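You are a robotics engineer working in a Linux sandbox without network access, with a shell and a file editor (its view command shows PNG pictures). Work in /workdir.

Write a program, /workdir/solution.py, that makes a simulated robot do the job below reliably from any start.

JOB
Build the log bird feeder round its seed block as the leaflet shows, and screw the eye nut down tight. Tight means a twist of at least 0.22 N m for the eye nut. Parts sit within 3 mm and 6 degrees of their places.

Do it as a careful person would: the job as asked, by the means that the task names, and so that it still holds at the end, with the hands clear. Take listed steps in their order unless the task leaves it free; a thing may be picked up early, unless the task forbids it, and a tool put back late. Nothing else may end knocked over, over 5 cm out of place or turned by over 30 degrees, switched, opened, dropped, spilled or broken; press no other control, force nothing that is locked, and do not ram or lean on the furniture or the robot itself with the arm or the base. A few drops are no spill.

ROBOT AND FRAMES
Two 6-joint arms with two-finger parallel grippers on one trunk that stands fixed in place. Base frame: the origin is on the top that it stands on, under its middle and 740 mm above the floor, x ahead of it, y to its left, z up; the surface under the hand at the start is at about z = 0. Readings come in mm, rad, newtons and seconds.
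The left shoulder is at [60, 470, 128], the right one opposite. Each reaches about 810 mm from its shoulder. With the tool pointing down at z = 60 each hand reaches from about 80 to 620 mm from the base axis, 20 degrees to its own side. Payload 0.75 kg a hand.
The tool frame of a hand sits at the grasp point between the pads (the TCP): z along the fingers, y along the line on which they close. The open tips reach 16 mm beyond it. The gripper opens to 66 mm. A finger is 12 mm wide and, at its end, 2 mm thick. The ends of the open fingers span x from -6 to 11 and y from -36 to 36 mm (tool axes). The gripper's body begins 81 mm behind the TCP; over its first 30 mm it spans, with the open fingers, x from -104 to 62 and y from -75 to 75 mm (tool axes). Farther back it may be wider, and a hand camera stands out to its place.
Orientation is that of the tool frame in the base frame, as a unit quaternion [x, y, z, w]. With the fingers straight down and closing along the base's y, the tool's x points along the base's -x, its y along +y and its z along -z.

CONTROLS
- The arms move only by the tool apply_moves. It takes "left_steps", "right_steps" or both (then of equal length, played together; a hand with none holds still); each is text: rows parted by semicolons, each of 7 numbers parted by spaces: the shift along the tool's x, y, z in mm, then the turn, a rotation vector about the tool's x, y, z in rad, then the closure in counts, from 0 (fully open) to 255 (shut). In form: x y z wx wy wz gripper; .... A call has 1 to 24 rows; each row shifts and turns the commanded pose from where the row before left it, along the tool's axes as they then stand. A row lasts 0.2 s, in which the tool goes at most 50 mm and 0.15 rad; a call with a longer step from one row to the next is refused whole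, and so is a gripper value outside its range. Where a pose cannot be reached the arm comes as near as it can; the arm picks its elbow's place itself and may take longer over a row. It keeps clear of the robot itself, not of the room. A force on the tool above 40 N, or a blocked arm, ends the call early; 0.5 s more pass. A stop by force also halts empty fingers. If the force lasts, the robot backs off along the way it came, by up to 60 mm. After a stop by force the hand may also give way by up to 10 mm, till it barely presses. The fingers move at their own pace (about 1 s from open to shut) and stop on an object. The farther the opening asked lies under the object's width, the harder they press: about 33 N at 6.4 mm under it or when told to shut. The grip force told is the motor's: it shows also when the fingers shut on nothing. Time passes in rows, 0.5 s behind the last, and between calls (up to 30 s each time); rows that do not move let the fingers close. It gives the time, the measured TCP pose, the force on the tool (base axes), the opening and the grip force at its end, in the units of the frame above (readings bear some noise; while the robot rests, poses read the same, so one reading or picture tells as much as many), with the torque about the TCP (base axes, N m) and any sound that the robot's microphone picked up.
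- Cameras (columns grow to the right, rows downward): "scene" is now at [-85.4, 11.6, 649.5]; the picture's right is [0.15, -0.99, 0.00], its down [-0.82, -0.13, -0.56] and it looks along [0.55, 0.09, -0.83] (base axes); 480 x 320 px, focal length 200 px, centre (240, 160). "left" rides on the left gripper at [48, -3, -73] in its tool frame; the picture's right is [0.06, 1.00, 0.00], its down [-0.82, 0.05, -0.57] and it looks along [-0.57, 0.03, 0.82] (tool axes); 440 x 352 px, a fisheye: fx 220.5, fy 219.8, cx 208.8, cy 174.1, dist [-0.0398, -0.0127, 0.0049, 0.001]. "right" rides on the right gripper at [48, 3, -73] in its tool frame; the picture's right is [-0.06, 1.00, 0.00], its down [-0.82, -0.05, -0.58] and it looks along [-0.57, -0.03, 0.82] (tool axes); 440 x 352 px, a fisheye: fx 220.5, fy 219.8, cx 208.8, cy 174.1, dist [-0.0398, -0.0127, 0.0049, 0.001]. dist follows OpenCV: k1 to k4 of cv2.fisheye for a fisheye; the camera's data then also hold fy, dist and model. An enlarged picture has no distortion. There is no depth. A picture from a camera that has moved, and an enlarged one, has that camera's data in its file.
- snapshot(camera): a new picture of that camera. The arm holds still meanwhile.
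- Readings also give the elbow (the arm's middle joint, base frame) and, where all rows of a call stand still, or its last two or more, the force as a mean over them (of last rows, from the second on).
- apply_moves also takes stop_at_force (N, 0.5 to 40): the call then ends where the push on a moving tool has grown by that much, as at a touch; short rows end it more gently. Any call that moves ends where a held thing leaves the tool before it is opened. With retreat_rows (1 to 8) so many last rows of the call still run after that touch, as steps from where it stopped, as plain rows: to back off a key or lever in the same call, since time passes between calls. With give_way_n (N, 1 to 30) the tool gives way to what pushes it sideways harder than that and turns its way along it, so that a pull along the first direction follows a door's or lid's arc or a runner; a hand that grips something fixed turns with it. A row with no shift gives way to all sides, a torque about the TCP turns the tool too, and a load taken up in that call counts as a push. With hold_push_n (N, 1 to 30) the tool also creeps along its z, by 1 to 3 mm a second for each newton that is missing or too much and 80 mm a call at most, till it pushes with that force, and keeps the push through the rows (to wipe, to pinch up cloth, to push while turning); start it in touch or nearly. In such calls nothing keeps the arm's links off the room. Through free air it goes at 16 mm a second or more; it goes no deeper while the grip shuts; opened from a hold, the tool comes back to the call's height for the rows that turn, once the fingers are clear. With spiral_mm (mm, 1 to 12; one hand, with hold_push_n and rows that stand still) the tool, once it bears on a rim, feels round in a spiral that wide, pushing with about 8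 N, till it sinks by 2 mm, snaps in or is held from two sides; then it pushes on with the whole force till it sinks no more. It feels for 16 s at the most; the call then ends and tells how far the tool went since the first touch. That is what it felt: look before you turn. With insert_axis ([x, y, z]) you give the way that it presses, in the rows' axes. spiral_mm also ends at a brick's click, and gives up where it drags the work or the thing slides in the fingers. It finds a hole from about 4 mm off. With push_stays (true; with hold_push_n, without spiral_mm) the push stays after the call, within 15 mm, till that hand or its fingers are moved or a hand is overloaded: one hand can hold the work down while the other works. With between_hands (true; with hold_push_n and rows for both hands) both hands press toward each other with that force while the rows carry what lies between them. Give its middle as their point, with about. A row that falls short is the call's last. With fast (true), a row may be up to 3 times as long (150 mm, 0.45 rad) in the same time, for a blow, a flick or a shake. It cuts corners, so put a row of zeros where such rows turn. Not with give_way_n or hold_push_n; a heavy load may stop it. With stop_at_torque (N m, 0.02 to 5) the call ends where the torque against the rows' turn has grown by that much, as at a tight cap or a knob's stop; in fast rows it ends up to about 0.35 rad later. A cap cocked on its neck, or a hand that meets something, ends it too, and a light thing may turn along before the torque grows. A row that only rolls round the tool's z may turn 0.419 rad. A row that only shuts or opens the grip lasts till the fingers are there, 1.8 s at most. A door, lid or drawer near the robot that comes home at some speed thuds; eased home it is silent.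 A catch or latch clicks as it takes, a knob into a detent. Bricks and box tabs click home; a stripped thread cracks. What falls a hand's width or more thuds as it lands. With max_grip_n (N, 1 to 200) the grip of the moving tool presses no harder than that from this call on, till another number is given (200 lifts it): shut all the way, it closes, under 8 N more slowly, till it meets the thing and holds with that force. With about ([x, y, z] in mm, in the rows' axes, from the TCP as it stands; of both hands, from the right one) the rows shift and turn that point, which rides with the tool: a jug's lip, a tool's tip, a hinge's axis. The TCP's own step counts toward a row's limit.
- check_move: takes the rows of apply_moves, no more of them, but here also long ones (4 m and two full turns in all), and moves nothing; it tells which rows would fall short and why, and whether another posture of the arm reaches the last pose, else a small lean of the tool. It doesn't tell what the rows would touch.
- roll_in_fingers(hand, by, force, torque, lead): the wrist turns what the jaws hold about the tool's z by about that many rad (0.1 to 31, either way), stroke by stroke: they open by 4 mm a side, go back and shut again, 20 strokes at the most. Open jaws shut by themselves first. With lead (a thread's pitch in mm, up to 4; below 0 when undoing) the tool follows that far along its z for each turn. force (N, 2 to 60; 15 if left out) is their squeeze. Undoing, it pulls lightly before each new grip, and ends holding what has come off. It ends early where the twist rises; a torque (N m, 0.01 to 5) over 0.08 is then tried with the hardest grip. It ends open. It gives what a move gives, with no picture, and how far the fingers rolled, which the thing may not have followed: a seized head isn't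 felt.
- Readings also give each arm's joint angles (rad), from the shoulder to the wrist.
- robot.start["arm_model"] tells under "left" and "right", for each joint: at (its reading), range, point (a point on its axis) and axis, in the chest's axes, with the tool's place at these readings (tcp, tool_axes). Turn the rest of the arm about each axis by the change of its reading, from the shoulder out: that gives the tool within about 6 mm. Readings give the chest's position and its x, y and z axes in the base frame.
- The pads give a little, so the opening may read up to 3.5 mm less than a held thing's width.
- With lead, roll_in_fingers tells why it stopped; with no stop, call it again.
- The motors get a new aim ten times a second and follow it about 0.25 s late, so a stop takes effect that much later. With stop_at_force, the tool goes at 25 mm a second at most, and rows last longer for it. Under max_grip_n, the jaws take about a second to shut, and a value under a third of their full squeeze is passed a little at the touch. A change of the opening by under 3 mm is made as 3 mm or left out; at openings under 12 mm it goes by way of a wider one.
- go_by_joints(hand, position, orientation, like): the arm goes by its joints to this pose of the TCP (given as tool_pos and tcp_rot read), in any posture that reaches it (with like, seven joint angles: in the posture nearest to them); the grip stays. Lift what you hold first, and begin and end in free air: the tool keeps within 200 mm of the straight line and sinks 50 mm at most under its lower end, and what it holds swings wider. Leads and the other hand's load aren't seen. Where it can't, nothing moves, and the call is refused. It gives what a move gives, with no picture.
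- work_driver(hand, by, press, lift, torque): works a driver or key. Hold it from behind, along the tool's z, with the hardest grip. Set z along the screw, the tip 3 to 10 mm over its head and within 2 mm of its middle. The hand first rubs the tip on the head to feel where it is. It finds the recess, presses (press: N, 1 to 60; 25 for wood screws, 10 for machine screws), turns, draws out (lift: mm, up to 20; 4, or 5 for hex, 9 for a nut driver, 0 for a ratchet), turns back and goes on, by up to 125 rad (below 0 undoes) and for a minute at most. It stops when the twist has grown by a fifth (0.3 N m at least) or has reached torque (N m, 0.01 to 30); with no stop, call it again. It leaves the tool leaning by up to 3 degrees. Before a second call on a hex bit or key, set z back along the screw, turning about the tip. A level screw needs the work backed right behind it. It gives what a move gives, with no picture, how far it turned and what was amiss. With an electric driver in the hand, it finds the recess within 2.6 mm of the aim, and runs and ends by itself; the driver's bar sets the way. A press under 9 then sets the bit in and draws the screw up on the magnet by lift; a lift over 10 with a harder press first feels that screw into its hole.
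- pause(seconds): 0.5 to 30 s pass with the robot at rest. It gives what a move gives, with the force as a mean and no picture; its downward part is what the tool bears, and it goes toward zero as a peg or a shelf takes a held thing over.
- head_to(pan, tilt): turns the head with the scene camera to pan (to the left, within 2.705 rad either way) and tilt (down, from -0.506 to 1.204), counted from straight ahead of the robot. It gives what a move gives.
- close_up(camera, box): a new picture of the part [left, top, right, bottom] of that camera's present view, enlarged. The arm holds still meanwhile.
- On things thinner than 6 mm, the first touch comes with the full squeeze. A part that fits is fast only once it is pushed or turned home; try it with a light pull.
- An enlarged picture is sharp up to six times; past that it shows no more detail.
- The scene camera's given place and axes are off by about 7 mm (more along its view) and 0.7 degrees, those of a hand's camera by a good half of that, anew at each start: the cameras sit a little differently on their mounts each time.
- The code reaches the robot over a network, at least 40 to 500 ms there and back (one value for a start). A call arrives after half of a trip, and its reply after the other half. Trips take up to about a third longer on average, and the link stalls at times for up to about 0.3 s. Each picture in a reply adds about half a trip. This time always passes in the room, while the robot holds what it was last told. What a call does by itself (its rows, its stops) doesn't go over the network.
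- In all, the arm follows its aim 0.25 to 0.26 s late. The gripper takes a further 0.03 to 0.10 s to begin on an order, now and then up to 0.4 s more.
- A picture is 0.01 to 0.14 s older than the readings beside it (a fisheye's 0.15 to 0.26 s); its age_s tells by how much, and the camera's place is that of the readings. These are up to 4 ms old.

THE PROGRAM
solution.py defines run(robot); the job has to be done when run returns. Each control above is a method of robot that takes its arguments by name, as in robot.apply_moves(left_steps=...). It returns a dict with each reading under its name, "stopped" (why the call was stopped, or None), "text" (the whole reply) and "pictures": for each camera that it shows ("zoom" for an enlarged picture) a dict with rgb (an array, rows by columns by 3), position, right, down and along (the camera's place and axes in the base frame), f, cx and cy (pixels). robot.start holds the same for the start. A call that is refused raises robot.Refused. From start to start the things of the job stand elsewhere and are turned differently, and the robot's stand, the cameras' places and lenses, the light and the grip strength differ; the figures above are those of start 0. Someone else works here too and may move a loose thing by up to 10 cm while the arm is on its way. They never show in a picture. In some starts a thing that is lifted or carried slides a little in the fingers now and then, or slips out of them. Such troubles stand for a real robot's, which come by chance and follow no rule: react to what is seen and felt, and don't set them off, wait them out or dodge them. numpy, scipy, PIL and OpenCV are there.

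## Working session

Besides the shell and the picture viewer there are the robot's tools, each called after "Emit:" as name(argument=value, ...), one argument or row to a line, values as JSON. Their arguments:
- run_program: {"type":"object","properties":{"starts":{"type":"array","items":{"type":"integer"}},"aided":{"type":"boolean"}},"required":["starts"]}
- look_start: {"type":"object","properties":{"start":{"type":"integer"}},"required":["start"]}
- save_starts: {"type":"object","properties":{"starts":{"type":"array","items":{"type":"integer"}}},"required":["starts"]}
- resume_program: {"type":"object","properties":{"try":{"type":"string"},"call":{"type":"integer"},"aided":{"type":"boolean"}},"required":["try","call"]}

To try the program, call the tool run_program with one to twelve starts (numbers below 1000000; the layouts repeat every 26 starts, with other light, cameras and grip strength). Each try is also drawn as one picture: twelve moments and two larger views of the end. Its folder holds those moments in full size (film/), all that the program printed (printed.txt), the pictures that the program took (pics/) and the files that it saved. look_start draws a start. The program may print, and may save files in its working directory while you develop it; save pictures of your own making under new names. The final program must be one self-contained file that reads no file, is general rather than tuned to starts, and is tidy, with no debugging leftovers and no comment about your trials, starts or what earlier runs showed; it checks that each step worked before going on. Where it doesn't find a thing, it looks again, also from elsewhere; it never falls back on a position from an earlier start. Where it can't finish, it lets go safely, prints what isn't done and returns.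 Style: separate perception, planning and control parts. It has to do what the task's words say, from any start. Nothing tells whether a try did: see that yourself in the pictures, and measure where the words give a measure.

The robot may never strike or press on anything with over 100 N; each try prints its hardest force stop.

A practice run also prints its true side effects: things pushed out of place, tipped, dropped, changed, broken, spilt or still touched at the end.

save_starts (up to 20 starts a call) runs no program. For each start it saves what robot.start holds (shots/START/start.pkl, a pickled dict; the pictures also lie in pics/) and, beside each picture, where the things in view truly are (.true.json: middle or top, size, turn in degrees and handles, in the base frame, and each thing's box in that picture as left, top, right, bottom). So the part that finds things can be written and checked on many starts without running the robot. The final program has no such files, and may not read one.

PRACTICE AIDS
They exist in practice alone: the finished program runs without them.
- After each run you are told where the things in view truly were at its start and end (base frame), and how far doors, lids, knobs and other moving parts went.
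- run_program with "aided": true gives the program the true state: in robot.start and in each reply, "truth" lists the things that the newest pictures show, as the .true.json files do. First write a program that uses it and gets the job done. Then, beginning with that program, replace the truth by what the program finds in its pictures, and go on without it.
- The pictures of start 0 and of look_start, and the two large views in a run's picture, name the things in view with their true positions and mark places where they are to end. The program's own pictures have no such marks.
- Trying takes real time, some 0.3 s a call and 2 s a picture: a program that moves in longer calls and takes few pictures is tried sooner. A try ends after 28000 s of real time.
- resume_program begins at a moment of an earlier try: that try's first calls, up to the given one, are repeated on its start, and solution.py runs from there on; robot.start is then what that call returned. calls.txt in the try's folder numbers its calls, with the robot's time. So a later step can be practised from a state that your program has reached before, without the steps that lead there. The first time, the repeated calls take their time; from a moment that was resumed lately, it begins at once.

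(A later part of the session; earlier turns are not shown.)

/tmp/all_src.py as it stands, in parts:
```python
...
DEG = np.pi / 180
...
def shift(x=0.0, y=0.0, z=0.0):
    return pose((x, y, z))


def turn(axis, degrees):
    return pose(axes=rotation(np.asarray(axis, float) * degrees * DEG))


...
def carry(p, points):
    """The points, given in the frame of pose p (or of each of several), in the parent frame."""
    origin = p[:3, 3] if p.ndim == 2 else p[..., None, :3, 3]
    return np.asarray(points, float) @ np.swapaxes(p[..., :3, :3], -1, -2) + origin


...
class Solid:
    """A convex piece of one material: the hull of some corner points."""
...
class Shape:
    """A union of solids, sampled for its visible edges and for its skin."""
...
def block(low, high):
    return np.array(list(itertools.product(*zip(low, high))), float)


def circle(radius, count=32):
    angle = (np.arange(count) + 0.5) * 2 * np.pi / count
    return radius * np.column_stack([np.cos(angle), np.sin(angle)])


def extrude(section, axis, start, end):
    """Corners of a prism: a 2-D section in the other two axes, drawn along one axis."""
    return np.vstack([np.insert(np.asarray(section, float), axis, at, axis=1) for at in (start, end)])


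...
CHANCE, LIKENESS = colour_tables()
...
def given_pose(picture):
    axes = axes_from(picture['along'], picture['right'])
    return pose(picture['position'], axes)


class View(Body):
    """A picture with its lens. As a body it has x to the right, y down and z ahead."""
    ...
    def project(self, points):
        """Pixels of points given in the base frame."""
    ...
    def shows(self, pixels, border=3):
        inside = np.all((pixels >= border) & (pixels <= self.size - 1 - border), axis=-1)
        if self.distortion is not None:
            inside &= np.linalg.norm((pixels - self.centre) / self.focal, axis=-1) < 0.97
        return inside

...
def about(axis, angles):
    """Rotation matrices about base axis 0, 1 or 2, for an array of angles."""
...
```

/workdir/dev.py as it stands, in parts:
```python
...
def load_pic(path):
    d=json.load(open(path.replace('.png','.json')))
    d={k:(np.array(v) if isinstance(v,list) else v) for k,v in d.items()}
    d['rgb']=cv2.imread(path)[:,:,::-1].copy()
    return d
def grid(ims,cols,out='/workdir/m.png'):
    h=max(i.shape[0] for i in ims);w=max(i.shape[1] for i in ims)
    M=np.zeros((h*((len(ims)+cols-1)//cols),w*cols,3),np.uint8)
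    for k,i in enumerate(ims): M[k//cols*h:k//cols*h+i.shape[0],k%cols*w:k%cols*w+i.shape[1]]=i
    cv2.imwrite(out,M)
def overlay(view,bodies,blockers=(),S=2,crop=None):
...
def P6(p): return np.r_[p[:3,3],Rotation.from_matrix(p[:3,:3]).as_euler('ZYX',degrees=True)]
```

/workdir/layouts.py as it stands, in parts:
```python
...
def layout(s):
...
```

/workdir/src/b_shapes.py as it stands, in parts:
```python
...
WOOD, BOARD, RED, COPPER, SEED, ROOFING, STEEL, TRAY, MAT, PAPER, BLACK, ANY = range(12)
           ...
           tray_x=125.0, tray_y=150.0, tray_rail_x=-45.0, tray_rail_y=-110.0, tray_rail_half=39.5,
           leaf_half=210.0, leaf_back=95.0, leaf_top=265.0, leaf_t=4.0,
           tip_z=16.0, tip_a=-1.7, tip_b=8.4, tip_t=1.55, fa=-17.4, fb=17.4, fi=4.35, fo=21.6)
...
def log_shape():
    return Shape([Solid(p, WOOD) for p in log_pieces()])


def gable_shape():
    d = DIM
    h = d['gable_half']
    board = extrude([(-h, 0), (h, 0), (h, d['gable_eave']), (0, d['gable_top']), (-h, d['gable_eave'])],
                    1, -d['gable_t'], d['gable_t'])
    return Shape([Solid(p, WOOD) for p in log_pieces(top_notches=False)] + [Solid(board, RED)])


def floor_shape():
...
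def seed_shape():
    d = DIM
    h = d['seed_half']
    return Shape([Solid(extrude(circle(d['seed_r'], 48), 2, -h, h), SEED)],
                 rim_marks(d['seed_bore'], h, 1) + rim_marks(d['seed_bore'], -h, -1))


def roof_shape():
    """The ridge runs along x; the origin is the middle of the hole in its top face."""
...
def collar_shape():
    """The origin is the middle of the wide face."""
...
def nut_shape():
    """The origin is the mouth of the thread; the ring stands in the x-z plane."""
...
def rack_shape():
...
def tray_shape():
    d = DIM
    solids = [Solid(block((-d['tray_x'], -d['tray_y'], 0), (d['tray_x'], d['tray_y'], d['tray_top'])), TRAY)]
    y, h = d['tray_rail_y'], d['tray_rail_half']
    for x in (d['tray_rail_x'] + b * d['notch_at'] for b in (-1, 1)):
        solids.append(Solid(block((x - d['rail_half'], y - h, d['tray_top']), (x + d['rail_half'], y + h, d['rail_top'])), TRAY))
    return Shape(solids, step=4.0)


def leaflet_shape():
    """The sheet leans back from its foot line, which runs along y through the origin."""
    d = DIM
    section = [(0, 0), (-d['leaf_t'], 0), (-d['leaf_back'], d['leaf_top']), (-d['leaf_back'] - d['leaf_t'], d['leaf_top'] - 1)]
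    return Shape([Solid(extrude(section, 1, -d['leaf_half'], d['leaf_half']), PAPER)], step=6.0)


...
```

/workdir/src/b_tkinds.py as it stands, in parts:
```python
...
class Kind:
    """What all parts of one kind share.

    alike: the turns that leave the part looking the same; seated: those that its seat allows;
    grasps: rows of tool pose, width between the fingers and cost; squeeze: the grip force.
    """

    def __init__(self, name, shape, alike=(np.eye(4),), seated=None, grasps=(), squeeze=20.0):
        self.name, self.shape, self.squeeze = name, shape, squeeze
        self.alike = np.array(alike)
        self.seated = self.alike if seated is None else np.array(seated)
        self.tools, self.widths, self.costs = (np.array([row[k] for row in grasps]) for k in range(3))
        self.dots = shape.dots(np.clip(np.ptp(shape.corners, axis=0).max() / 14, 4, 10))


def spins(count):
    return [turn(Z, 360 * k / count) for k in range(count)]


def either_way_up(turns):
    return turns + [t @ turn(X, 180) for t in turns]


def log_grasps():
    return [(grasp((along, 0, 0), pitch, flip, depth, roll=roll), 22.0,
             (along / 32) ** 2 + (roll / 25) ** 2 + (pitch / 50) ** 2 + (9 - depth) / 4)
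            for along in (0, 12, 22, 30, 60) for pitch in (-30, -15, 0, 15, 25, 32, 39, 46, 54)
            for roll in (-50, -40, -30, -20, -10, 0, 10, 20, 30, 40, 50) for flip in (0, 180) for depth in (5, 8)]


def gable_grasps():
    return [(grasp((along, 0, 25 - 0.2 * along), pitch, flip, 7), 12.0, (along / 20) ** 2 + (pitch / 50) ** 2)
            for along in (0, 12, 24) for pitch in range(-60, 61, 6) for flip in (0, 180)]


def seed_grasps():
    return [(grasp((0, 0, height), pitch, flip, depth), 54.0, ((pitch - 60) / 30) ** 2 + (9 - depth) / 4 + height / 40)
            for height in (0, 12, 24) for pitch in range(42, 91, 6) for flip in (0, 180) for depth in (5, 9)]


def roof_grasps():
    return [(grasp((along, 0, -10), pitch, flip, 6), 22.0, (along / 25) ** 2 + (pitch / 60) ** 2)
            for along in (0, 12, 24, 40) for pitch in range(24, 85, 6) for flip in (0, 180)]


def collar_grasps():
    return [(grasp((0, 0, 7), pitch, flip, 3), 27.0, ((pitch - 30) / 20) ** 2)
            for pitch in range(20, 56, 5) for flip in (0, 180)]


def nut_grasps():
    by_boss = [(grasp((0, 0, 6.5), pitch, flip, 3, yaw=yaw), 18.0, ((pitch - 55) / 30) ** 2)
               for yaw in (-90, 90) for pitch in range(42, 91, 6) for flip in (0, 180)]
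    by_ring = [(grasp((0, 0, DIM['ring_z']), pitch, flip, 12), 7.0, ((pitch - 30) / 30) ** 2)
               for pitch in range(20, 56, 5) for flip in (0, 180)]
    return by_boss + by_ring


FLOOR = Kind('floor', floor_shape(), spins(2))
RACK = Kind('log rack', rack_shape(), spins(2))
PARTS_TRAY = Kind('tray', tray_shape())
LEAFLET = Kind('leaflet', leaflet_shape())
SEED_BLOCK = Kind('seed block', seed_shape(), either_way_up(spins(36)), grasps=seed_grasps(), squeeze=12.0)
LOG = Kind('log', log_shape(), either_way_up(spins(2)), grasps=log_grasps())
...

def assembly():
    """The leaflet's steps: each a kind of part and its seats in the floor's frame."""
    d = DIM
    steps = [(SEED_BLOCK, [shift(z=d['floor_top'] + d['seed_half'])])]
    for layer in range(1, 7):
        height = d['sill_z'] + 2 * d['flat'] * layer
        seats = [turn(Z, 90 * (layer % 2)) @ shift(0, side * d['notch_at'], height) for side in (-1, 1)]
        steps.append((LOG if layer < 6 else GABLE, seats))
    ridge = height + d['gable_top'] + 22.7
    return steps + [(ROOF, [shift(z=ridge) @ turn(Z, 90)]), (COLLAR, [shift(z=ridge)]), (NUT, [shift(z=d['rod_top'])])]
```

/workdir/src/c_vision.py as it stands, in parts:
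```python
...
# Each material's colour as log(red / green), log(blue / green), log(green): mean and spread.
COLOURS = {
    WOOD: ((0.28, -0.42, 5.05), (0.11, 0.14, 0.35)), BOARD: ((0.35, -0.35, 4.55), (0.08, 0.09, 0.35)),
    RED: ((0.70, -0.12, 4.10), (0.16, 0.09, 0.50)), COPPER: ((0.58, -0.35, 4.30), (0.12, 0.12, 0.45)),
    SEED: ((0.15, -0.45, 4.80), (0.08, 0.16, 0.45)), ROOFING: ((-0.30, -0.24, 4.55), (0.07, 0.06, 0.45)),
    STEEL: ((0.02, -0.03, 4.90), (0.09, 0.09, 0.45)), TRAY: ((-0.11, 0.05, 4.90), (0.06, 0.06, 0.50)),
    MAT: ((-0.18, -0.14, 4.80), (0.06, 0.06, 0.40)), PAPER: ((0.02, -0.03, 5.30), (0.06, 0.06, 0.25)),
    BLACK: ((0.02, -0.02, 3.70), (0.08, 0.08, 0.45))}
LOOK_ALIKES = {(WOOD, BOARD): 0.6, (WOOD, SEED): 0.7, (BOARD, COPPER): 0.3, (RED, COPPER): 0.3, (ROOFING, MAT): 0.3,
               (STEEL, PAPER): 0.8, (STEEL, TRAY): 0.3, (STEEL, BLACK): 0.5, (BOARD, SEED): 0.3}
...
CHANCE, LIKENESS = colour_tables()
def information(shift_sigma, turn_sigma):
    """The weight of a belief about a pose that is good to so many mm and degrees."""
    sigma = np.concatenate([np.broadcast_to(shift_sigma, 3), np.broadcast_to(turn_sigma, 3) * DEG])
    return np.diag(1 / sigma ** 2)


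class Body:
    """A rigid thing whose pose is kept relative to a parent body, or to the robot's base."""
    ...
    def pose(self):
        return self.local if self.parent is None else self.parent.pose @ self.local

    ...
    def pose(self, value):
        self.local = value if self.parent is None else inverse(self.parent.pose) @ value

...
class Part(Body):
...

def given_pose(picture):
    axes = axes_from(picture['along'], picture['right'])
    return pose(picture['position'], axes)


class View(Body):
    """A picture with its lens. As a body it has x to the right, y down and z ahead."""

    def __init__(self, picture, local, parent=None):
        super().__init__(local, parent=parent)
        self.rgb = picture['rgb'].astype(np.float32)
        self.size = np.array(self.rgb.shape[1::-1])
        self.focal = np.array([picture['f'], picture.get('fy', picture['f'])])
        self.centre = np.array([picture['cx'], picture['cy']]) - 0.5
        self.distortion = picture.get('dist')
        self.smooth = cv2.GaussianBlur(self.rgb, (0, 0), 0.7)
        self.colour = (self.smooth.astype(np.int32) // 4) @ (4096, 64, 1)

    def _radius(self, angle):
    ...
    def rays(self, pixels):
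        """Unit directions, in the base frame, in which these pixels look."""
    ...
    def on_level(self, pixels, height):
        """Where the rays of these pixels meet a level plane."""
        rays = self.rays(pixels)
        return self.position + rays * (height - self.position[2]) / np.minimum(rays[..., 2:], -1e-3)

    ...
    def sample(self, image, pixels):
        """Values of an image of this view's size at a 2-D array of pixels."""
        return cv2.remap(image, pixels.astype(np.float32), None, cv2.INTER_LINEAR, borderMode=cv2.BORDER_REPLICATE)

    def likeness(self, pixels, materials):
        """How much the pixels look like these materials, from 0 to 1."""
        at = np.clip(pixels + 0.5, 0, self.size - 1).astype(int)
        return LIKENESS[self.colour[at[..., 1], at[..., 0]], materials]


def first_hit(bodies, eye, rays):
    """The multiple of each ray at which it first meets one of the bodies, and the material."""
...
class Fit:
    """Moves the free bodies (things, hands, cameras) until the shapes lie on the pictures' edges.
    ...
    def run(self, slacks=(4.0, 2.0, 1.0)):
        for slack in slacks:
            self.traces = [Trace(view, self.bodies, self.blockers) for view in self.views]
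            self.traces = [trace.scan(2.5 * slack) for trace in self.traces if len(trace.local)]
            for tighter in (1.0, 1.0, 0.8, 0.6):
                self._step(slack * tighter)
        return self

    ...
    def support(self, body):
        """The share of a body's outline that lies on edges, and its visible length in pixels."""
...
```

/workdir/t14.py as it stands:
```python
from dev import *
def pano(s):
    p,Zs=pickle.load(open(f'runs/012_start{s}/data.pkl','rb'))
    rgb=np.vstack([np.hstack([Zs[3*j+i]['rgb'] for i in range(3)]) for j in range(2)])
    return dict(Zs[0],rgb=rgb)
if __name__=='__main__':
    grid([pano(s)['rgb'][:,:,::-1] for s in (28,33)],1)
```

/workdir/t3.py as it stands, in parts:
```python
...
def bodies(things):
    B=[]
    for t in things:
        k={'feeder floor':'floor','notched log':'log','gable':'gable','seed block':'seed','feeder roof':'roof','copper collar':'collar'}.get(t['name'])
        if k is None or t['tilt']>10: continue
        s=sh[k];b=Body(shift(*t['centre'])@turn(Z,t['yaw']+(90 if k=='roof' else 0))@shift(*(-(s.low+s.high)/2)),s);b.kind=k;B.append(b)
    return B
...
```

View /workdir/m.png

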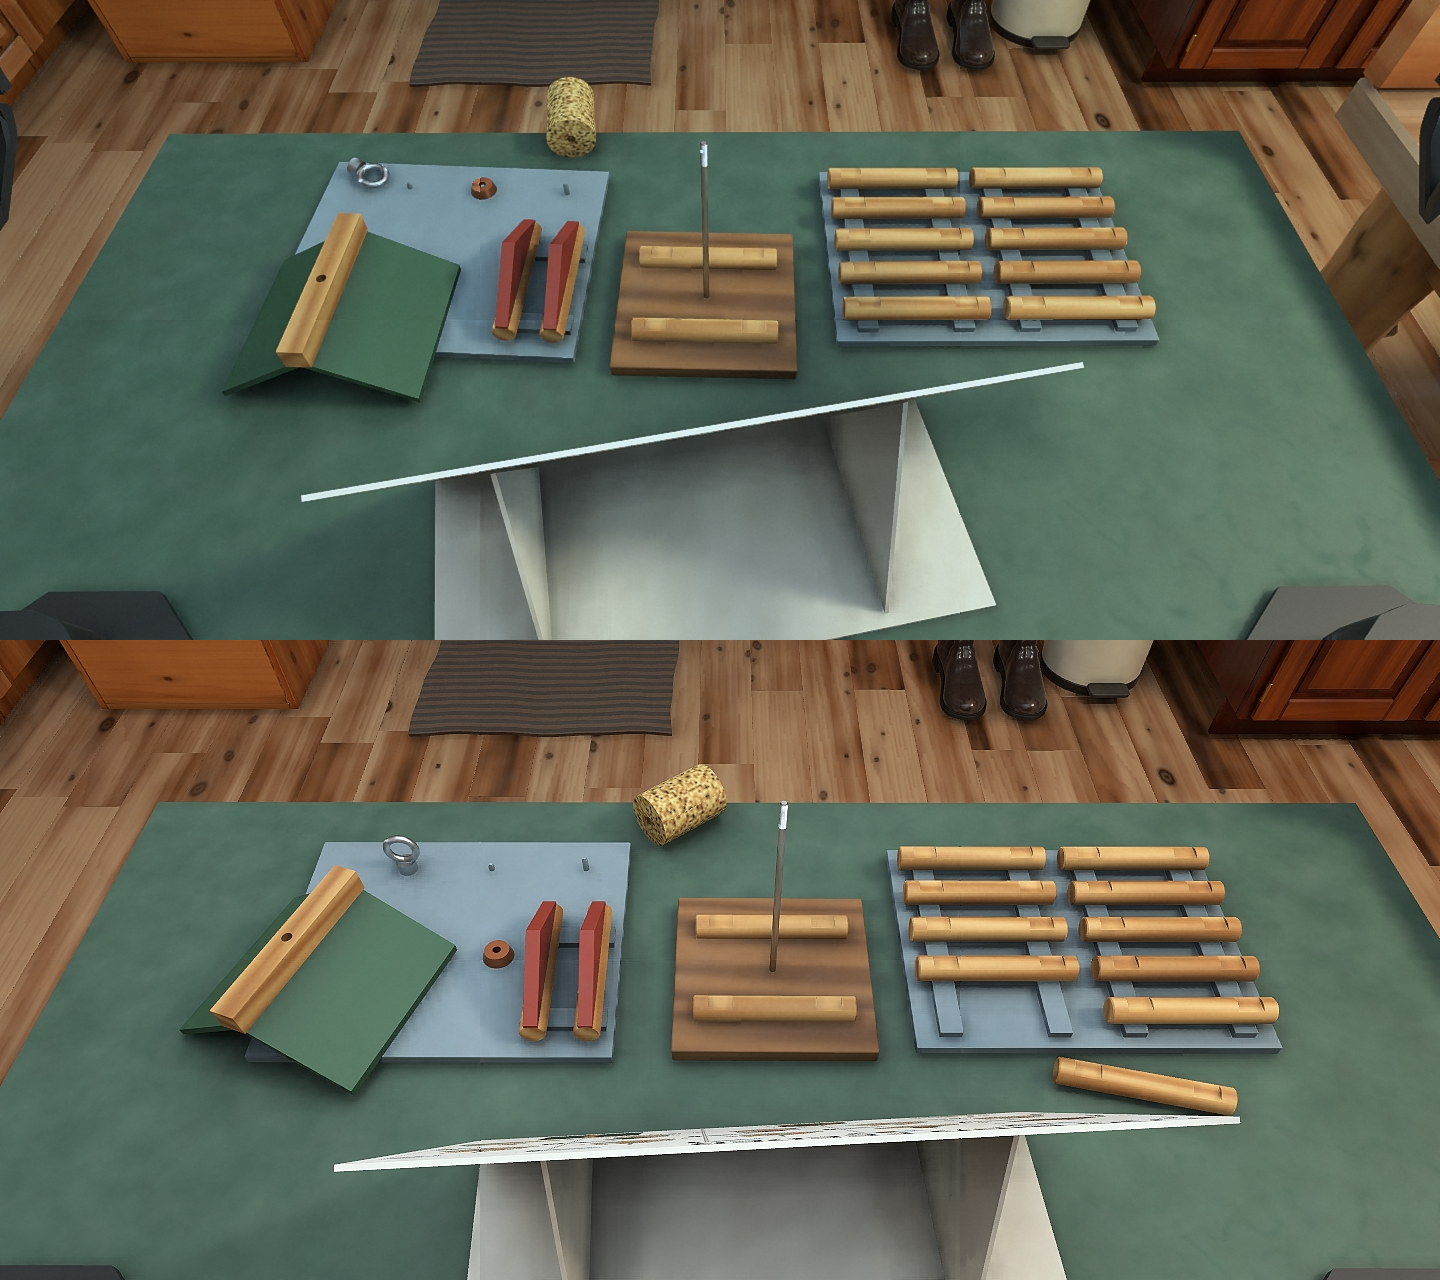

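```bash
cd /workdir && cat > t15.py <<'E'
from t14 import *
for s in (28,31,33,35,37,40,43,47,50,51):
    p=pano(s);v=View(p,given_pose(p));out=[]
    g=np.array([[x,y,0] for x in range(250,700,15) for y in list(range(-650,-480,15))+list(range(520,650,15))],float)
    px=v.project(g);px=px[v.shows(px)].astype(int);m=np.median(v.rgb[px[:,1],px[:,0]],0)
    f=lambda m:np.log([(m[0]+8)/(m[1]+8),(m[2]+8)/(m[1]+8),m[1]+8])
    out.append(f(m))
    for h in ('left','right'):
        q=load_pic(f'runs/012_start{s}/pics/000_{h}.png');im=q['rgb'].reshape(-1,3).astype(float)+8
        a,b=np.log(im[:,0]/im[:,1]),np.log(im[:,2]/im[:,1]);k=(a<-.1)&(b<-.05)&(im[:,1]>60)
        out.append(np.r_[f(np.median(im[k],0)-8),k.mean()])
    print(s,p['f']/4,*out)
E
python3 t15.py; python3 - <<'E'
import json
for s in (2,7,9):
  for c in ('scene','left','right'):
    for t in json.load(open(f'/workdir/shots/{s}/pics/000_{c}.true.json'))['things']:
        if t['name'] not in ('notched log','gable','feeder roof','feeder floor','seed block','copper collar'): print(s,c,t)
E
```

```text
28 218.9 [-0.23 -0.13  4.64] [-0.18 -0.19  4.63  0.27] [-0.17 -0.2   5.06  0.26]
31 201.775 [-0.16 -0.18  4.8 ] [-0.2  -0.17  4.69  0.26] [-0.2  -0.16  5.02  0.23]
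33 233.8 [-0.19 -0.15  4.76] [-0.22 -0.13  4.51  0.21] [-0.15 -0.16  4.85  0.17]
35 189.6 [-0.04 -0.33  4.83] [-0.18 -0.21  4.55  0.21] [-0.18 -0.18  5.04  0.22]
37 238.9 [-0.25 -0.11  5.  ] [-0.32 -0.06  4.8   0.25] [-0.23 -0.14  4.54  0.1 ]
40 195.1 [-0.13 -0.22  4.56] [-0.18 -0.22  4.58  0.19] [-0.17 -0.17  4.55  0.08]
43 203.075 [-0.14 -0.18  4.81] [-0.22 -0.11  4.79  0.27] [-0.2  -0.14  4.97  0.26]
47 191.725 [-0.15 -0.21  4.98] [-0.19 -0.23  4.88  0.31] [-0.16 -0.16  4.56  0.1 ]
50 193.55 [-0.07 -0.19  4.96] [-0.2  -0.13  4.82  0.27] [-0.21 -0.14  4.95  0.2 ]
51 218.025 [-0.18 -0.17  4.75] [-0.22 -0.17  4.62  0.27] [-0.18 -0.17  5.04  0.24]
9 scene {'name': 'bird feeder leaflet', 'centre': [187.0, -13.0, 133.0], 'size': [420.0, 193.0, 265.0], 'yaw': 94.0, 'tilt': 0, 'foot_top_z': [0.0, 265.0], 'box': [142, 214, 330, 292]}
9 left {'name': 'bird feeder leaflet', 'centre': [187.0, -13.0, 133.0], 'size': [420.0, 193.0, 265.0], 'yaw': 94.0, 'tilt': 0, 'foot_top_z': [0.0, 265.0], 'box': [-18, -16, 425, 97]}
9 right {'name': 'bird feeder leaflet', 'centre': [187.0, -13.0, 133.0], 'size': [420.0, 193.0, 265.0], 'yaw': 94.0, 'tilt': 0, 'foot_top_z': [0.0, 265.0], 'box': [163, -60, 441, 128]}
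```

```bash
cd /workdir && python3 - <<'E'
import re
s=open('src/b_shapes.py').read()
s=s.replace("leaf_half=210.0, leaf_back=95.0, leaf_top=265.0, leaf_t=4.0,","leaf_half=210.0, leaf_back=137.0, leaf_top=265.0, leaf_t=4.0, leaf_base=193.0, leaf_rib=140.0, leaf_rib_top=0.85,\n           peg_x=88.0, peg_y0=-110.0, peg_y1=-20.0, peg_y2=60.0, peg_r=2.3, peg_top=19.0,")
s=s.replace('''    return Shape([Solid(extrude(section, 1, -d['leaf_half'], d['leaf_half']), PAPER)], step=6.0)
''','''    rib = [(-d['leaf_t'], 0), (10 - d['leaf_base'], 0), np.multiply(section[-1], d['leaf_rib_top'])]
    pieces = [extrude(section, 1, -d['leaf_half'], d['leaf_half']),
              block((-d['leaf_base'], -d['leaf_half'], 0), (-d['leaf_t'], d['leaf_half'], 2))]
    pieces += [extrude(rib, 1, side * d['leaf_rib'] - 2, side * d['leaf_rib'] + 2) for side in (-1, 1)]
    return Shape([Solid(piece, PAPER) for piece in pieces], step=6.0)
''')
s=s.replace('''        solids.append(Solid(block((x - d['rail_half'], y - h, d['tray_top']), (x + d['rail_half'], y + h, d['rail_top'])), TRAY))
    return Shape(solids, step=4.0)
''','''        solids.append(Solid(block((x - d['rail_half'], y - h, d['tray_top']), (x + d['rail_half'], y + h, d['rail_top'])), TRAY))
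    for y in (d['peg_y0'], d['peg_y1'], d['peg_y2']):
        solids.append(Solid(extrude(circle(d['peg_r'], 12) + (d['peg_x'], y), 2, d['tray_top'], d['peg_top']), TRAY))
    return Shape(solids, step=4.0)


def table_shape():
    return Shape([Solid(block((-100, -720, -30), (712, 720, 0)), MAT)], step=40.0)
''')
open('src/b_shapes.py','w').write(s)

s=open('src/b_tkinds.py').read()
s=s.replace('''    alike: the turns that leave the part looking the same; seated: those that its seat allows;
    grasps: rows of tool pose, width between the fingers and cost; squeeze: the grip force.
    """

    def __init__(self, name, shape, alike=(np.eye(4),), seated=None, grasps=(), squeeze=20.0):
        self.name, self.shape, self.squeeze = name, shape, squeeze
''','''    count: how many there are; rests: the ways it can lie, and wobble: by how many degrees they
    may be off; alike: the turns that leave it looking the same; seated: those that its seat
    allows; grasps: rows of tool pose, width between the fingers and cost; squeeze: the grip force.
    """

    def __init__(self, name, shape, count=1, rests=(np.eye(4),), wobble=0.05, alike=(np.eye(4),), seated=None,
                 grasps=(), squeeze=20.0):
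        self.name, self.shape, self.count, self.wobble, self.squeeze = name, shape, count, wobble, squeeze
        self.rests = np.array([shift(z=-carry(rest, shape.corners)[:, 2].min()) @ rest for rest in rests])
''')
s=s.replace('''FLOOR = Kind('floor', floor_shape(), spins(2))
RACK = Kind('log rack', rack_shape(), spins(2))''','''UPRIGHT = np.eye(4)
FLOOR = Kind('floor', floor_shape(), alike=spins(2))
RACK = Kind('log rack', rack_shape(), alike=spins(2))''')
s=s[:s.index("SEED_BLOCK = Kind")]+'''SEED_BLOCK = Kind('seed block', seed_shape(), 1, [UPRIGHT, turn(X, 90)], 4.0, either_way_up(spins(36)),
                  grasps=seed_grasps(), squeeze=12.0)
LOG = Kind('log', log_shape(), 10, [UPRIGHT], 3.0, either_way_up(spins(2)), grasps=log_grasps())
GABLE = Kind('gable', gable_shape(), 2, [UPRIGHT, turn(X, 96)], 5.0, spins(2), grasps=gable_grasps())
ROOF = Kind('roof', roof_shape(), 1, [UPRIGHT], 5.0, spins(2), grasps=roof_grasps(), squeeze=30.0)
COLLAR = Kind('collar', collar_shape(), 1, [UPRIGHT, turn(X, 180)], 4.0, spins(36), grasps=collar_grasps(), squeeze=10.0)
NUT = Kind('eye nut', nut_shape(), 1, [UPRIGHT, turn(X, 100)], 10.0, spins(2), seated=spins(36), grasps=nut_grasps())
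FIXTURES = (PARTS_TRAY, RACK, LEAFLET, FLOOR)
LOOSE = (ROOF, GABLE, SEED_BLOCK, LOG, COLLAR, NUT)
'''+s[s.index("\n\ndef assembly"):]
open('src/b_tkinds.py','w').write(s)

s=open('src/c_vision.py').read()
a=s.index("COLOURS = {");b=s.index("LOOK_ALIKES")
s=s[:a]+'''COLOURS = {
    WOOD: ((0.26, -0.42, 5.10), (0.10, 0.13, 0.35)), BOARD: ((0.30, -0.32, 4.75), (0.08, 0.08, 0.35)),
    RED: ((0.75, -0.17, 4.20), (0.16, 0.09, 0.50)), COPPER: ((0.54, -0.40, 4.35), (0.12, 0.12, 0.45)),
    SEED: ((0.17, -0.45, 4.85), (0.08, 0.16, 0.45)), ROOFING: ((-0.32, -0.25, 4.70), (0.07, 0.06, 0.45)),
    STEEL: ((0.00, -0.03, 4.85), (0.08, 0.08, 0.50)), TRAY: ((-0.10, 0.04, 4.95), (0.06, 0.06, 0.50)),
    MAT: ((-0.19, -0.14, 4.85), (0.05, 0.05, 0.40)), PAPER: ((0.02, -0.03, 5.30), (0.06, 0.06, 0.25)),
    BLACK: ((0.05, -0.06, 3.80), (0.08, 0.08, 0.45))}
'''+s[b:]
s=s.replace('''    def __init__(self, picture, local, parent=None):
        super().__init__(local, parent=parent)
        self.rgb''','''    def __init__(self, picture, camera):
        super().__init__(np.eye(4), parent=camera)
        self.rgb''')
s=s.replace('''        self.colour = (self.smooth.astype(np.int32) // 4) @ (4096, 64, 1)
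''','''        self.colour = (np.clip((self.smooth + 6) * camera.gains - 6, 0, 255).astype(np.int32) // 4) @ (4096, 64, 1)
''')
s=s.replace('''class View(Body):''','''class Camera(Body):
    """A camera, with the gains that take out its colour cast."""

    def __init__(self, local, parent=None):
        super().__init__(local, parent=parent)
        self.gains = np.ones(3)

    def balance(self, picture):
        """Set the gains so that the green mat in this picture gets its usual colour."""
        view = View(picture, self)
        pixels = view.project(np.mgrid[250:700:15, -650:650:15, 0:1].reshape(3, -1).T)
        colours = view.sample(view.smooth, pixels[view.shows(pixels)][None])[0] + 6
        greenish = colours[colours[:, 1] > colours[:, ::2].max(axis=1)]
        if len(greenish) > 50:
            red, blue, green = COLOURS[MAT][0]
            self.gains = np.exp([red + green, green, blue + green]) / np.median(greenish, axis=0)


class View(Body):''')
s=s.replace('''def given_pose(picture):''','''TABLE = Body(np.eye(4), table_shape())


def given_pose(picture):''')
open('src/c_vision.py','w').write(s)
E
cat > src/d_search.py <<'E'
# ======================================================================================
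# Perception: finding the parts
# ======================================================================================

def placed(positions, degrees):
    """Poses at these positions, turned about the vertical."""
    out = np.tile(np.eye(4), (len(positions), 1, 1))
    out[:, :3, :3], out[:, :3, 3] = about(2, degrees * DEG), positions
    return out


def rest_belief(part, slip=6.0, swing=8.0):
    """The information about a part that lies somewhere near here, on a level top."""
    wobble = part.kind.wobble
    return information((slip, slip, min(0.05 + wobble / 2, 2.0)), (wobble, wobble, swing))


class Search:
    """Finds parts in a view, where they explain its colours better than the known bodies do."""

    PITCH = 2
    SAMPLES = 160

    def __init__(self, view, known):
        self.view, self.known = view, []
        self.random = np.random.default_rng(0)
        self.size = view.size // self.PITCH
        self.pixels = np.mgrid[:self.size[1], :self.size[0]][::-1].reshape(2, -1).T * self.PITCH
        self.rays = view.rays(self.pixels)
        self.likeness = LIKENESS[view.colour[self.pixels[:, 1], self.pixels[:, 0]]]
        self.reach, self.material = np.full(len(self.rays), np.inf), np.full(len(self.rays), ANY)
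        self._favour_glints()
        for body in [TABLE, *known]:
            self.add(body)

    def _favour_glints(self):
        """Steel is as grey as much else, but it is much lighter or darker than what lies round it."""
        grey = self.view.smooth.mean(axis=2).astype(np.uint8)
        contrast = np.abs(np.log((grey + 8.0) / (cv2.medianBlur(grey, 31) + 8.0)))
        glint = np.minimum(cv2.blur(contrast, (3, 3))[self.pixels[:, 1], self.pixels[:, 0]] / 0.2, 1)
        self.likeness[:, STEEL] = glint * np.max(self.likeness[:, [STEEL, TRAY, MAT, BLACK]], axis=1)
        self.likeness[:, [TRAY, MAT]] *= 1 - 0.7 * glint[:, None]

    def add(self, body):
        self.known.append(body)
        reach, material = first_hit([body], self.view.position, self.rays)
        closer = reach < self.reach
        self.reach[closer], self.material[closer] = reach[closer], material[closer]
        expected = self.likeness[np.arange(len(self.rays)), self.material]
        self.gains = self.likeness - np.where(self.material == ANY, 0.6, expected)[:, None]

    def gain(self, shape, poses):
        """For each pose, how much better the shape there would explain the colours (-1 to 1)."""
        points = carry(poses, shape.skin[:self.SAMPLES])
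        toward = self.view.position - points
        distance = np.linalg.norm(toward, axis=-1)
        normals = shape.skin_normals[:self.SAMPLES] @ np.swapaxes(poses[:, :3, :3], 1, 2)
        weight = np.maximum(np.sum(toward * normals, axis=-1), 0) / distance
        pixels = self.view.project(points)
        cell = np.clip(pixels / self.PITCH + 0.5, 0, self.size - 1).astype(int) @ (1, self.size[0])
        seen = self.view.shows(pixels) & (distance < self.reach[cell] + 20)
        return np.sum(self.gains[cell, shape.skin_materials[:self.SAMPLES]] * weight * seen, axis=1) / weight.sum(axis=1)

    def guesses(self, kind, rest, tries=2500, keep=40):
        """The best few poses of a part that lies in this way: random guesses, bred toward more gain."""
        shape, random, eye = kind.shape, self.random, self.view.position
        on_table = self.material != ANY
        merit = np.maximum(self.gains[:, np.unique(shape.skin_materials)].max(axis=1) - 0.25, 0) ** 2 * on_table + 1e-9
        cells = random.choice(len(merit), tries, p=merit / merit.sum())
        ground = np.where(on_table[cells], np.minimum(eye[2] + self.rays[cells, 2] * np.minimum(self.reach[cells], 1e4), 14), 0)
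        poses = placed(np.outer(ground * (kind in LOOSE), Z), random.uniform(0, 360, tries)) @ rest
        spots = np.einsum('nij,nj->ni', poses[:, :3, :3], random.choice(shape.skin, tries)) + poses[:, :3, 3]
        poses[:, :3, 3] += self.view.on_level(self.pixels[cells], spots[:, 2:]) - spots
        size = np.max(shape.high - shape.low)
        for spread in (1.0, 0.6, 0.35, 0.2, 0.1):
            poses = self._best(shape, poses, keep, size * spread / 8)[0]
            young = np.repeat(poses, 16, axis=0)
            young[:, :3, :3] = about(2, random.normal(size=len(young)) * 25 * DEG * spread) @ young[:, :3, :3]
            young[:, :2, 3] += random.normal(size=(len(young), 2)) * size / 8 * spread
            poses = np.vstack([poses, young])
            keep = keep * 3 // 4
        return self._best(shape, poses, 3, size / 8)

    def _best(self, shape, poses, count, spacing):
        """The poses with the most gain, of which no two put the shape in nearly the same place."""
        gain = self.gain(shape, poses)
        marks = carry(poses, block(shape.low, shape.high))
        chosen, left = [], np.argsort(-gain)
        while len(left) and len(chosen) < count:
            chosen.append(left[0])
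            left = left[np.linalg.norm(marks[left] - marks[left[0]], axis=2).max(axis=1) > spacing]
        return poses[chosen], gain[chosen]

    def lower(self, part):
        """Slide a part along the line of sight till it rests on the known bodies."""
        for _ in range(2):
            dots = carry(part.pose, part.kind.dots)
            above = part.position + 1e4 * Z
            grounds = [b for b in self.known if b is TABLE or isinstance(b, Part) and b.kind in (PARTS_TRAY, RACK, FLOOR)]
            reach = first_hit(grounds, above, dots - above)[0]
            gap = np.min(np.minimum(reach - 1, 0.01) * 1e4, where=reach > 0.997, initial=100)
            ray = part.position - self.view.position
            part.pose = shift(*(ray * -gap / ray[2])) @ part.pose

    def find(self, kind):
        """The likeliest further part of this kind, with its merit."""
        guesses = [guess for rest in kind.rests for guess in zip(*self.guesses(kind, rest))]
        least = max(gain for _, gain in guesses) * 0.75
        found = []
        for where in (where for where, gain in guesses if gain >= least):
            part = Part(kind, where)
            if kind in LOOSE:
                self.lower(part)
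            fit = Fit([self.view], [part], {part: rest_belief(part)}, self.known).run((6.0, 3.0, 1.5))
            found.append((fit.support(part)[0], self.gain(kind.shape, part.pose[None])[0], part))
        return max(found, key=lambda row: row[0] * max(row[1], 0), default=(0, 0, None))
E
cat > t16.py <<'E'
from layouts import *
from t14 import pano
ims=[]
for s in map(int,sys.argv[1:]):
    t0=time.time();p=pano(s);cam=Camera(given_pose(p));cam.balance(p);v=View(p,cam);S=Search(v,[]);B=[];T=layout(s%26)
    for kind in FIXTURES+LOOSE:
        for _ in range(kind.count):
            t=time.time();sup,g,part=S.find(kind)
            if part is None: print(kind.name,'none');continue
            S.add(part);B.append(part)
            c=[np.linalg.norm(b.position-part.position) for b in T if b.kind is kind]
            print(s,kind.name,'%.2f %.2f'%(sup,g),P6(part.pose).round(0),'err %.0f'%min(c,default=-1),'%.1fs'%(time.time()-t))
    print(time.time()-t0);ims.append(overlay(v,B,[TABLE],S=1))
grid(ims,1)
E
python3 t16.py 28 33
```

```text
28 tray 0.17 0.17 [510. 274.  -0.  -5.   0.  -0.] err 4 0.3s
28 log rack 0.18 0.07 [ 509. -256.    0. -180.    0.    0.] err 5 0.3s
28 leaflet 0.09 0.75 [298.  25.  -0.  15.   0.   0.] err 28 0.3s
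28 floor 0.48 0.79 [444.  14.  -0. -92.   0.  -0.] err 4 0.3s
28 roof 0.81 0.58 [409. 345.  80.  -2.   1.  -1.] err 5 0.3s
28 gable 0.85 0.61 [455. 192.  25. 178.  -2.  -1.] err 6 0.4s
28 gable 0.30 0.56 [ 629. -627.   12.    0.    1.   96.] err 795 0.4s
28 seed block 0.65 0.52 [ 509. -151.   44.    5.   -7.   95.] err 371 0.4s
28 log 0.94 0.77 [ 418. -326.   28.   92.   -3.    1.] err 11 0.2s
28 log 0.95 0.76 [ 593. -178.   25.  -86.    3.    0.] err 8 0.2s
28 log 0.26 0.66 [ 464.  647.   11. -180.   -0.    0.] err 831 0.2s
28 log 0.77 0.73 [ 593. -326.   26.   93.   -2.   -0.] err 11 0.2s
28 log 0.93 0.69 [ 507. -327.   26.  -88.    2.   -0.] err 10 0.2s
28 log 0.83 0.64 [ 551. -327.   25.  -87.    2.    0.] err 10 0.2s
28 log 0.07 0.64 [563. 661.  11. 147.  -0.  -0.] err 845 0.2s
28 log 0.80 0.72 [ 418. -178.   28.  -87.    3.    1.] err 8 0.2s
28 log 0.89 0.66 [ 464. -327.   26.  -87.    3.   -0.] err 9 0.3s
28 log 0.86 0.66 [ 463. -178.   25.  -87.    3.   -0.] err 6 0.2s
28 collar 0.07 0.95 [ 484. -684.   11.   33.    0.  179.] err 942 0.4s
28 eye nut 0.68 0.64 [616. 391.  21. -19.   2.  98.] err -1 0.5s
5.767131328582764
33 tray 0.06 0.27 [490. 212.   0. -58.   0.   0.] err 42 0.2s
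33 log rack 0.10 0.22 [ 452. -314.   -0.  166.   -0.   -0.] err 9 0.2s
33 leaflet 0.35 0.37 [271. -28.   0.   2.   0.   0.] err 31 0.3s
33 floor 0.87 0.85 [426. -45.  -0. -90.  -0.   0.] err 4 0.3s
33 roof 0.77 0.19 [407. 349.  82. -22.  -2.  -3.] err 3 0.3s
33 gable 0.18 0.49 [652.  66.  11.  76.  -1.  98.] err 242 0.4s
33 gable 0.90 0.52 [422. 110.  22. 180.   1.   0.] err 9 0.4s
33 seed block 0.50 0.48 [ 468. -207.   45.    2.   -1.   93.] err 293 0.4s
33 log 0.97 0.80 [ 373. -388.   28.  -89.    0.   -1.] err 3 0.2s
33 log 0.33 0.70 [668.  14.  10.  84.   1.   0.] err 276 0.2s
33 log 0.93 0.75 [ 557. -393.   21.  -91.   -1.    0.] err 12 0.2s
33 log 0.93 0.74 [ 417. -236.   28.  -90.    0.    1.] err 3 0.2s
33 log 0.87 0.72 [ 312. -338.   11. -103.   -1.   -0.] err 4 0.2s
33 log 0.26 0.67 [517. 627.  11.   0.  -0.  -0.] err 861 0.2s
33 log 0.45 0.65 [ 664. -138.   10.  -92.   -1.    0.] err 151 0.2s
33 log 0.96 0.76 [ 549. -236.   28.   90.   -0.    0.] err 3 0.2s
33 log 0.39 0.64 [ 554.  590.   11. -180.   -0.   -0.] err 824 0.2s
33 log 0.68 0.66 [ 505. -337.   28.  -89.    1.   -1.] err 49 0.2s
33 collar 0.33 0.95 [ 693. -542.    0.  145.   -0.    0.] err 781 0.4s
33 eye nut 0.32 0.71 [347.  98.   0. -25.   0.  10.] err -1 0.5s
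5.889760255813599
```

View /workdir/m.png

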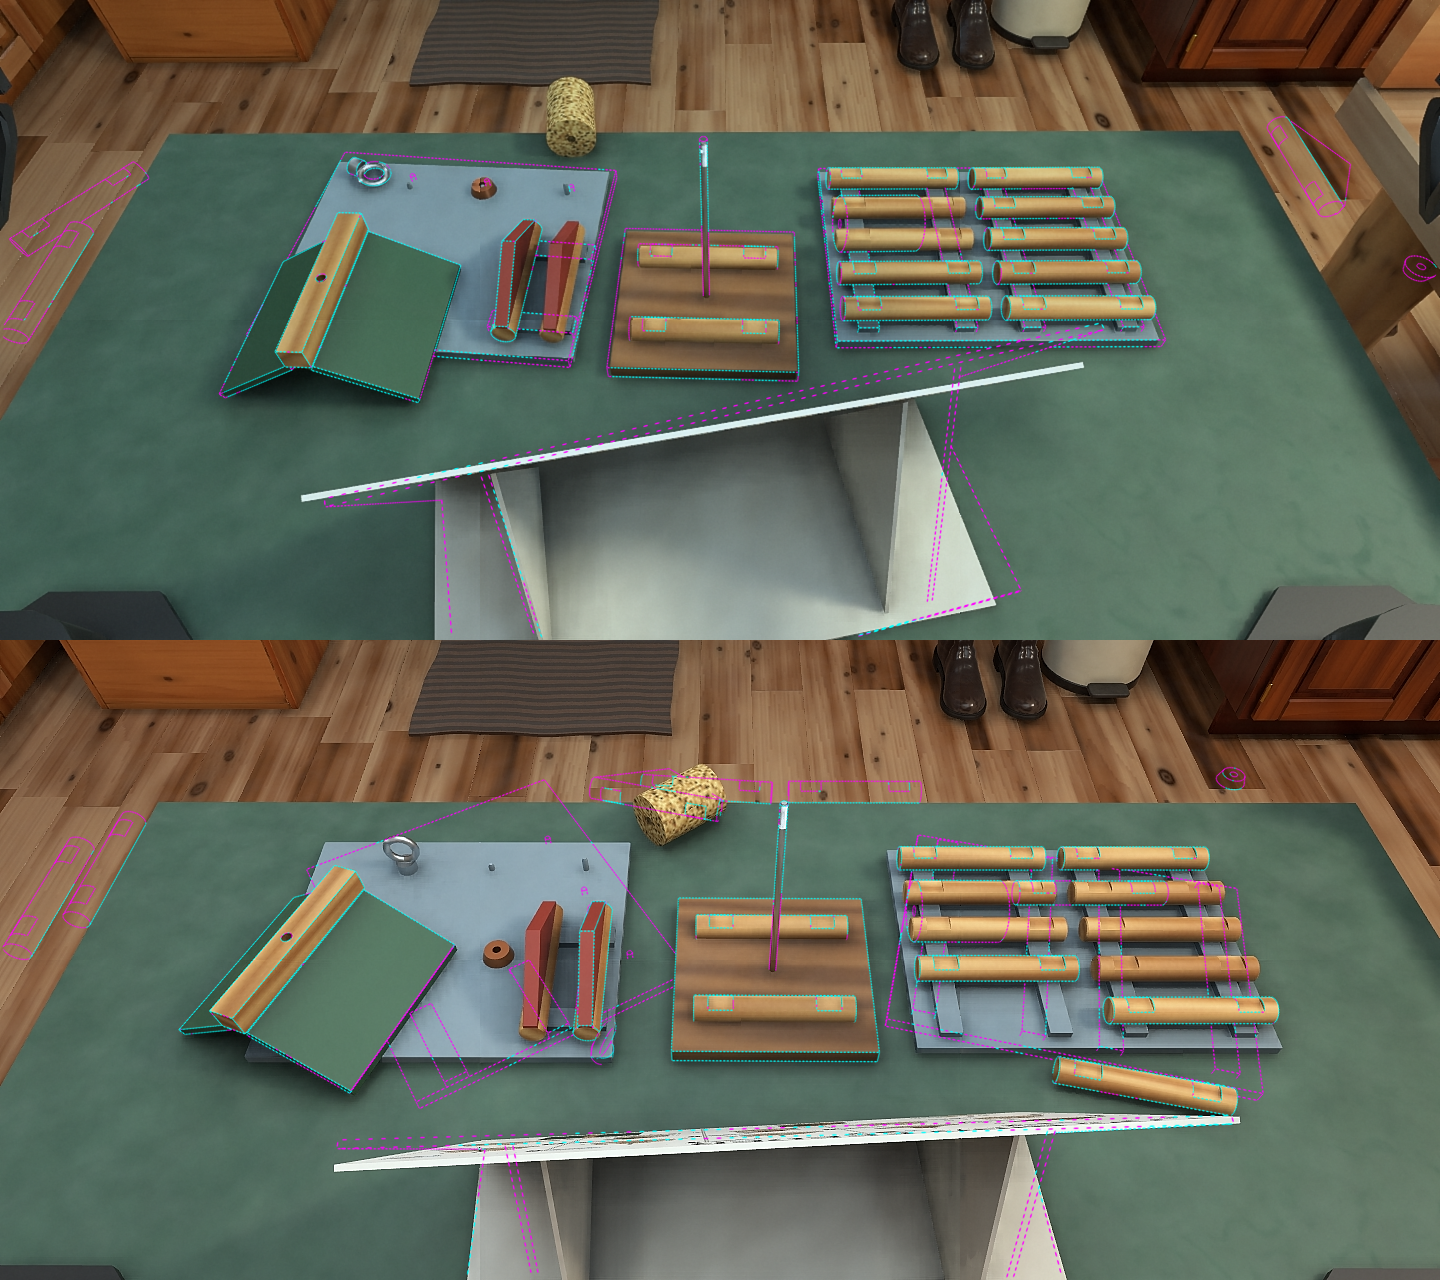

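```bash
cd /workdir && cat > t15.py <<'E'
from t14 import *
for s in (28,31,33,35,37,40,43,47,50,51):
    p=pano(s);cam=Camera(given_pose(p));cam.balance(p);v=View(p,cam)
    def prof(a,b):
        g=np.linspace(a,b,200);px=v.project(g);l=v.likeness(px,MAT)>0.4;ok=v.shows(px)
        k=np.flatnonzero(l&ok);return g[k[-1]].round(0)[:2] if len(k) and ok[min(k[-1]+2,199)] else None
    print(s,[prof([650,y,0],[780,y,0]) for y in (-450,450)],[prof([x,sg*500,0],[x,sg*760,0]) for x in (450,650) for sg in (1,-1)])
E
python3 t15.py
```

```text
28 [array([ 694., -450.]), array([691., 450.])] [array([450., 624.]), array([ 450., -590.]), array([650., 624.]), array([ 650., -588.])]
31 [None, None] [array([450., 663.]), array([ 450., -560.]), None, None]
33 [array([ 657., -450.]), array([658., 450.])] [array([450., 584.]), None, array([650., 584.]), array([ 650., -658.])]
35 [array([ 662., -450.]), None] [array([450., 580.]), array([ 450., -667.]), None, array([ 650., -666.])]
37 [array([ 707., -450.]), array([732., 450.])] [None, array([ 450., -595.]), array([650., 676.]), array([ 650., -595.])]
40 [array([ 709., -450.]), array([719., 450.])] [array([450., 696.]), array([ 450., -542.]), array([650., 696.]), array([ 650., -543.])]
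43 [None, array([655., 450.])] [array([450., 676.]), array([ 450., -548.]), array([650., 675.]), None]
47 [array([ 707., -450.]), array([700., 450.])] [array([450., 618.]), array([ 450., -607.]), array([650., 618.]), array([ 650., -608.])]
50 [array([ 659., -450.]), array([660., 450.])] [array([450., 623.]), array([ 450., -612.]), array([650., 623.]), array([ 650., -614.])]
51 [array([ 668., -450.]), array([662., 450.])] [array([450., 679.]), array([ 450., -580.]), array([650., 680.]), array([ 650., -580.])]
```

```bash
cd /workdir && cat > t15.py <<'E'
from t14 import *
PAL=np.array([(80,190,240),(30,80,140),(30,30,220),(0,120,255),(0,255,255),(0,90,0),(255,0,255),(255,150,80),(120,200,120),(255,255,255),(0,0,0),(128,128,128)],float)
ims=[]
for s in (28,33,35,37,40,50):
    p=pano(s);cam=Camera(given_pose(p));cam.balance(p);v=View(p,cam)
    ims.append(cv2.resize((CHANCE[v.colour]@PAL).astype(np.uint8)[60:520,150:1350],None,fx=.65,fy=.65,interpolation=cv2.INTER_AREA))
grid(ims,2)
E
python3 t15.py
```

```text
(no output)
```

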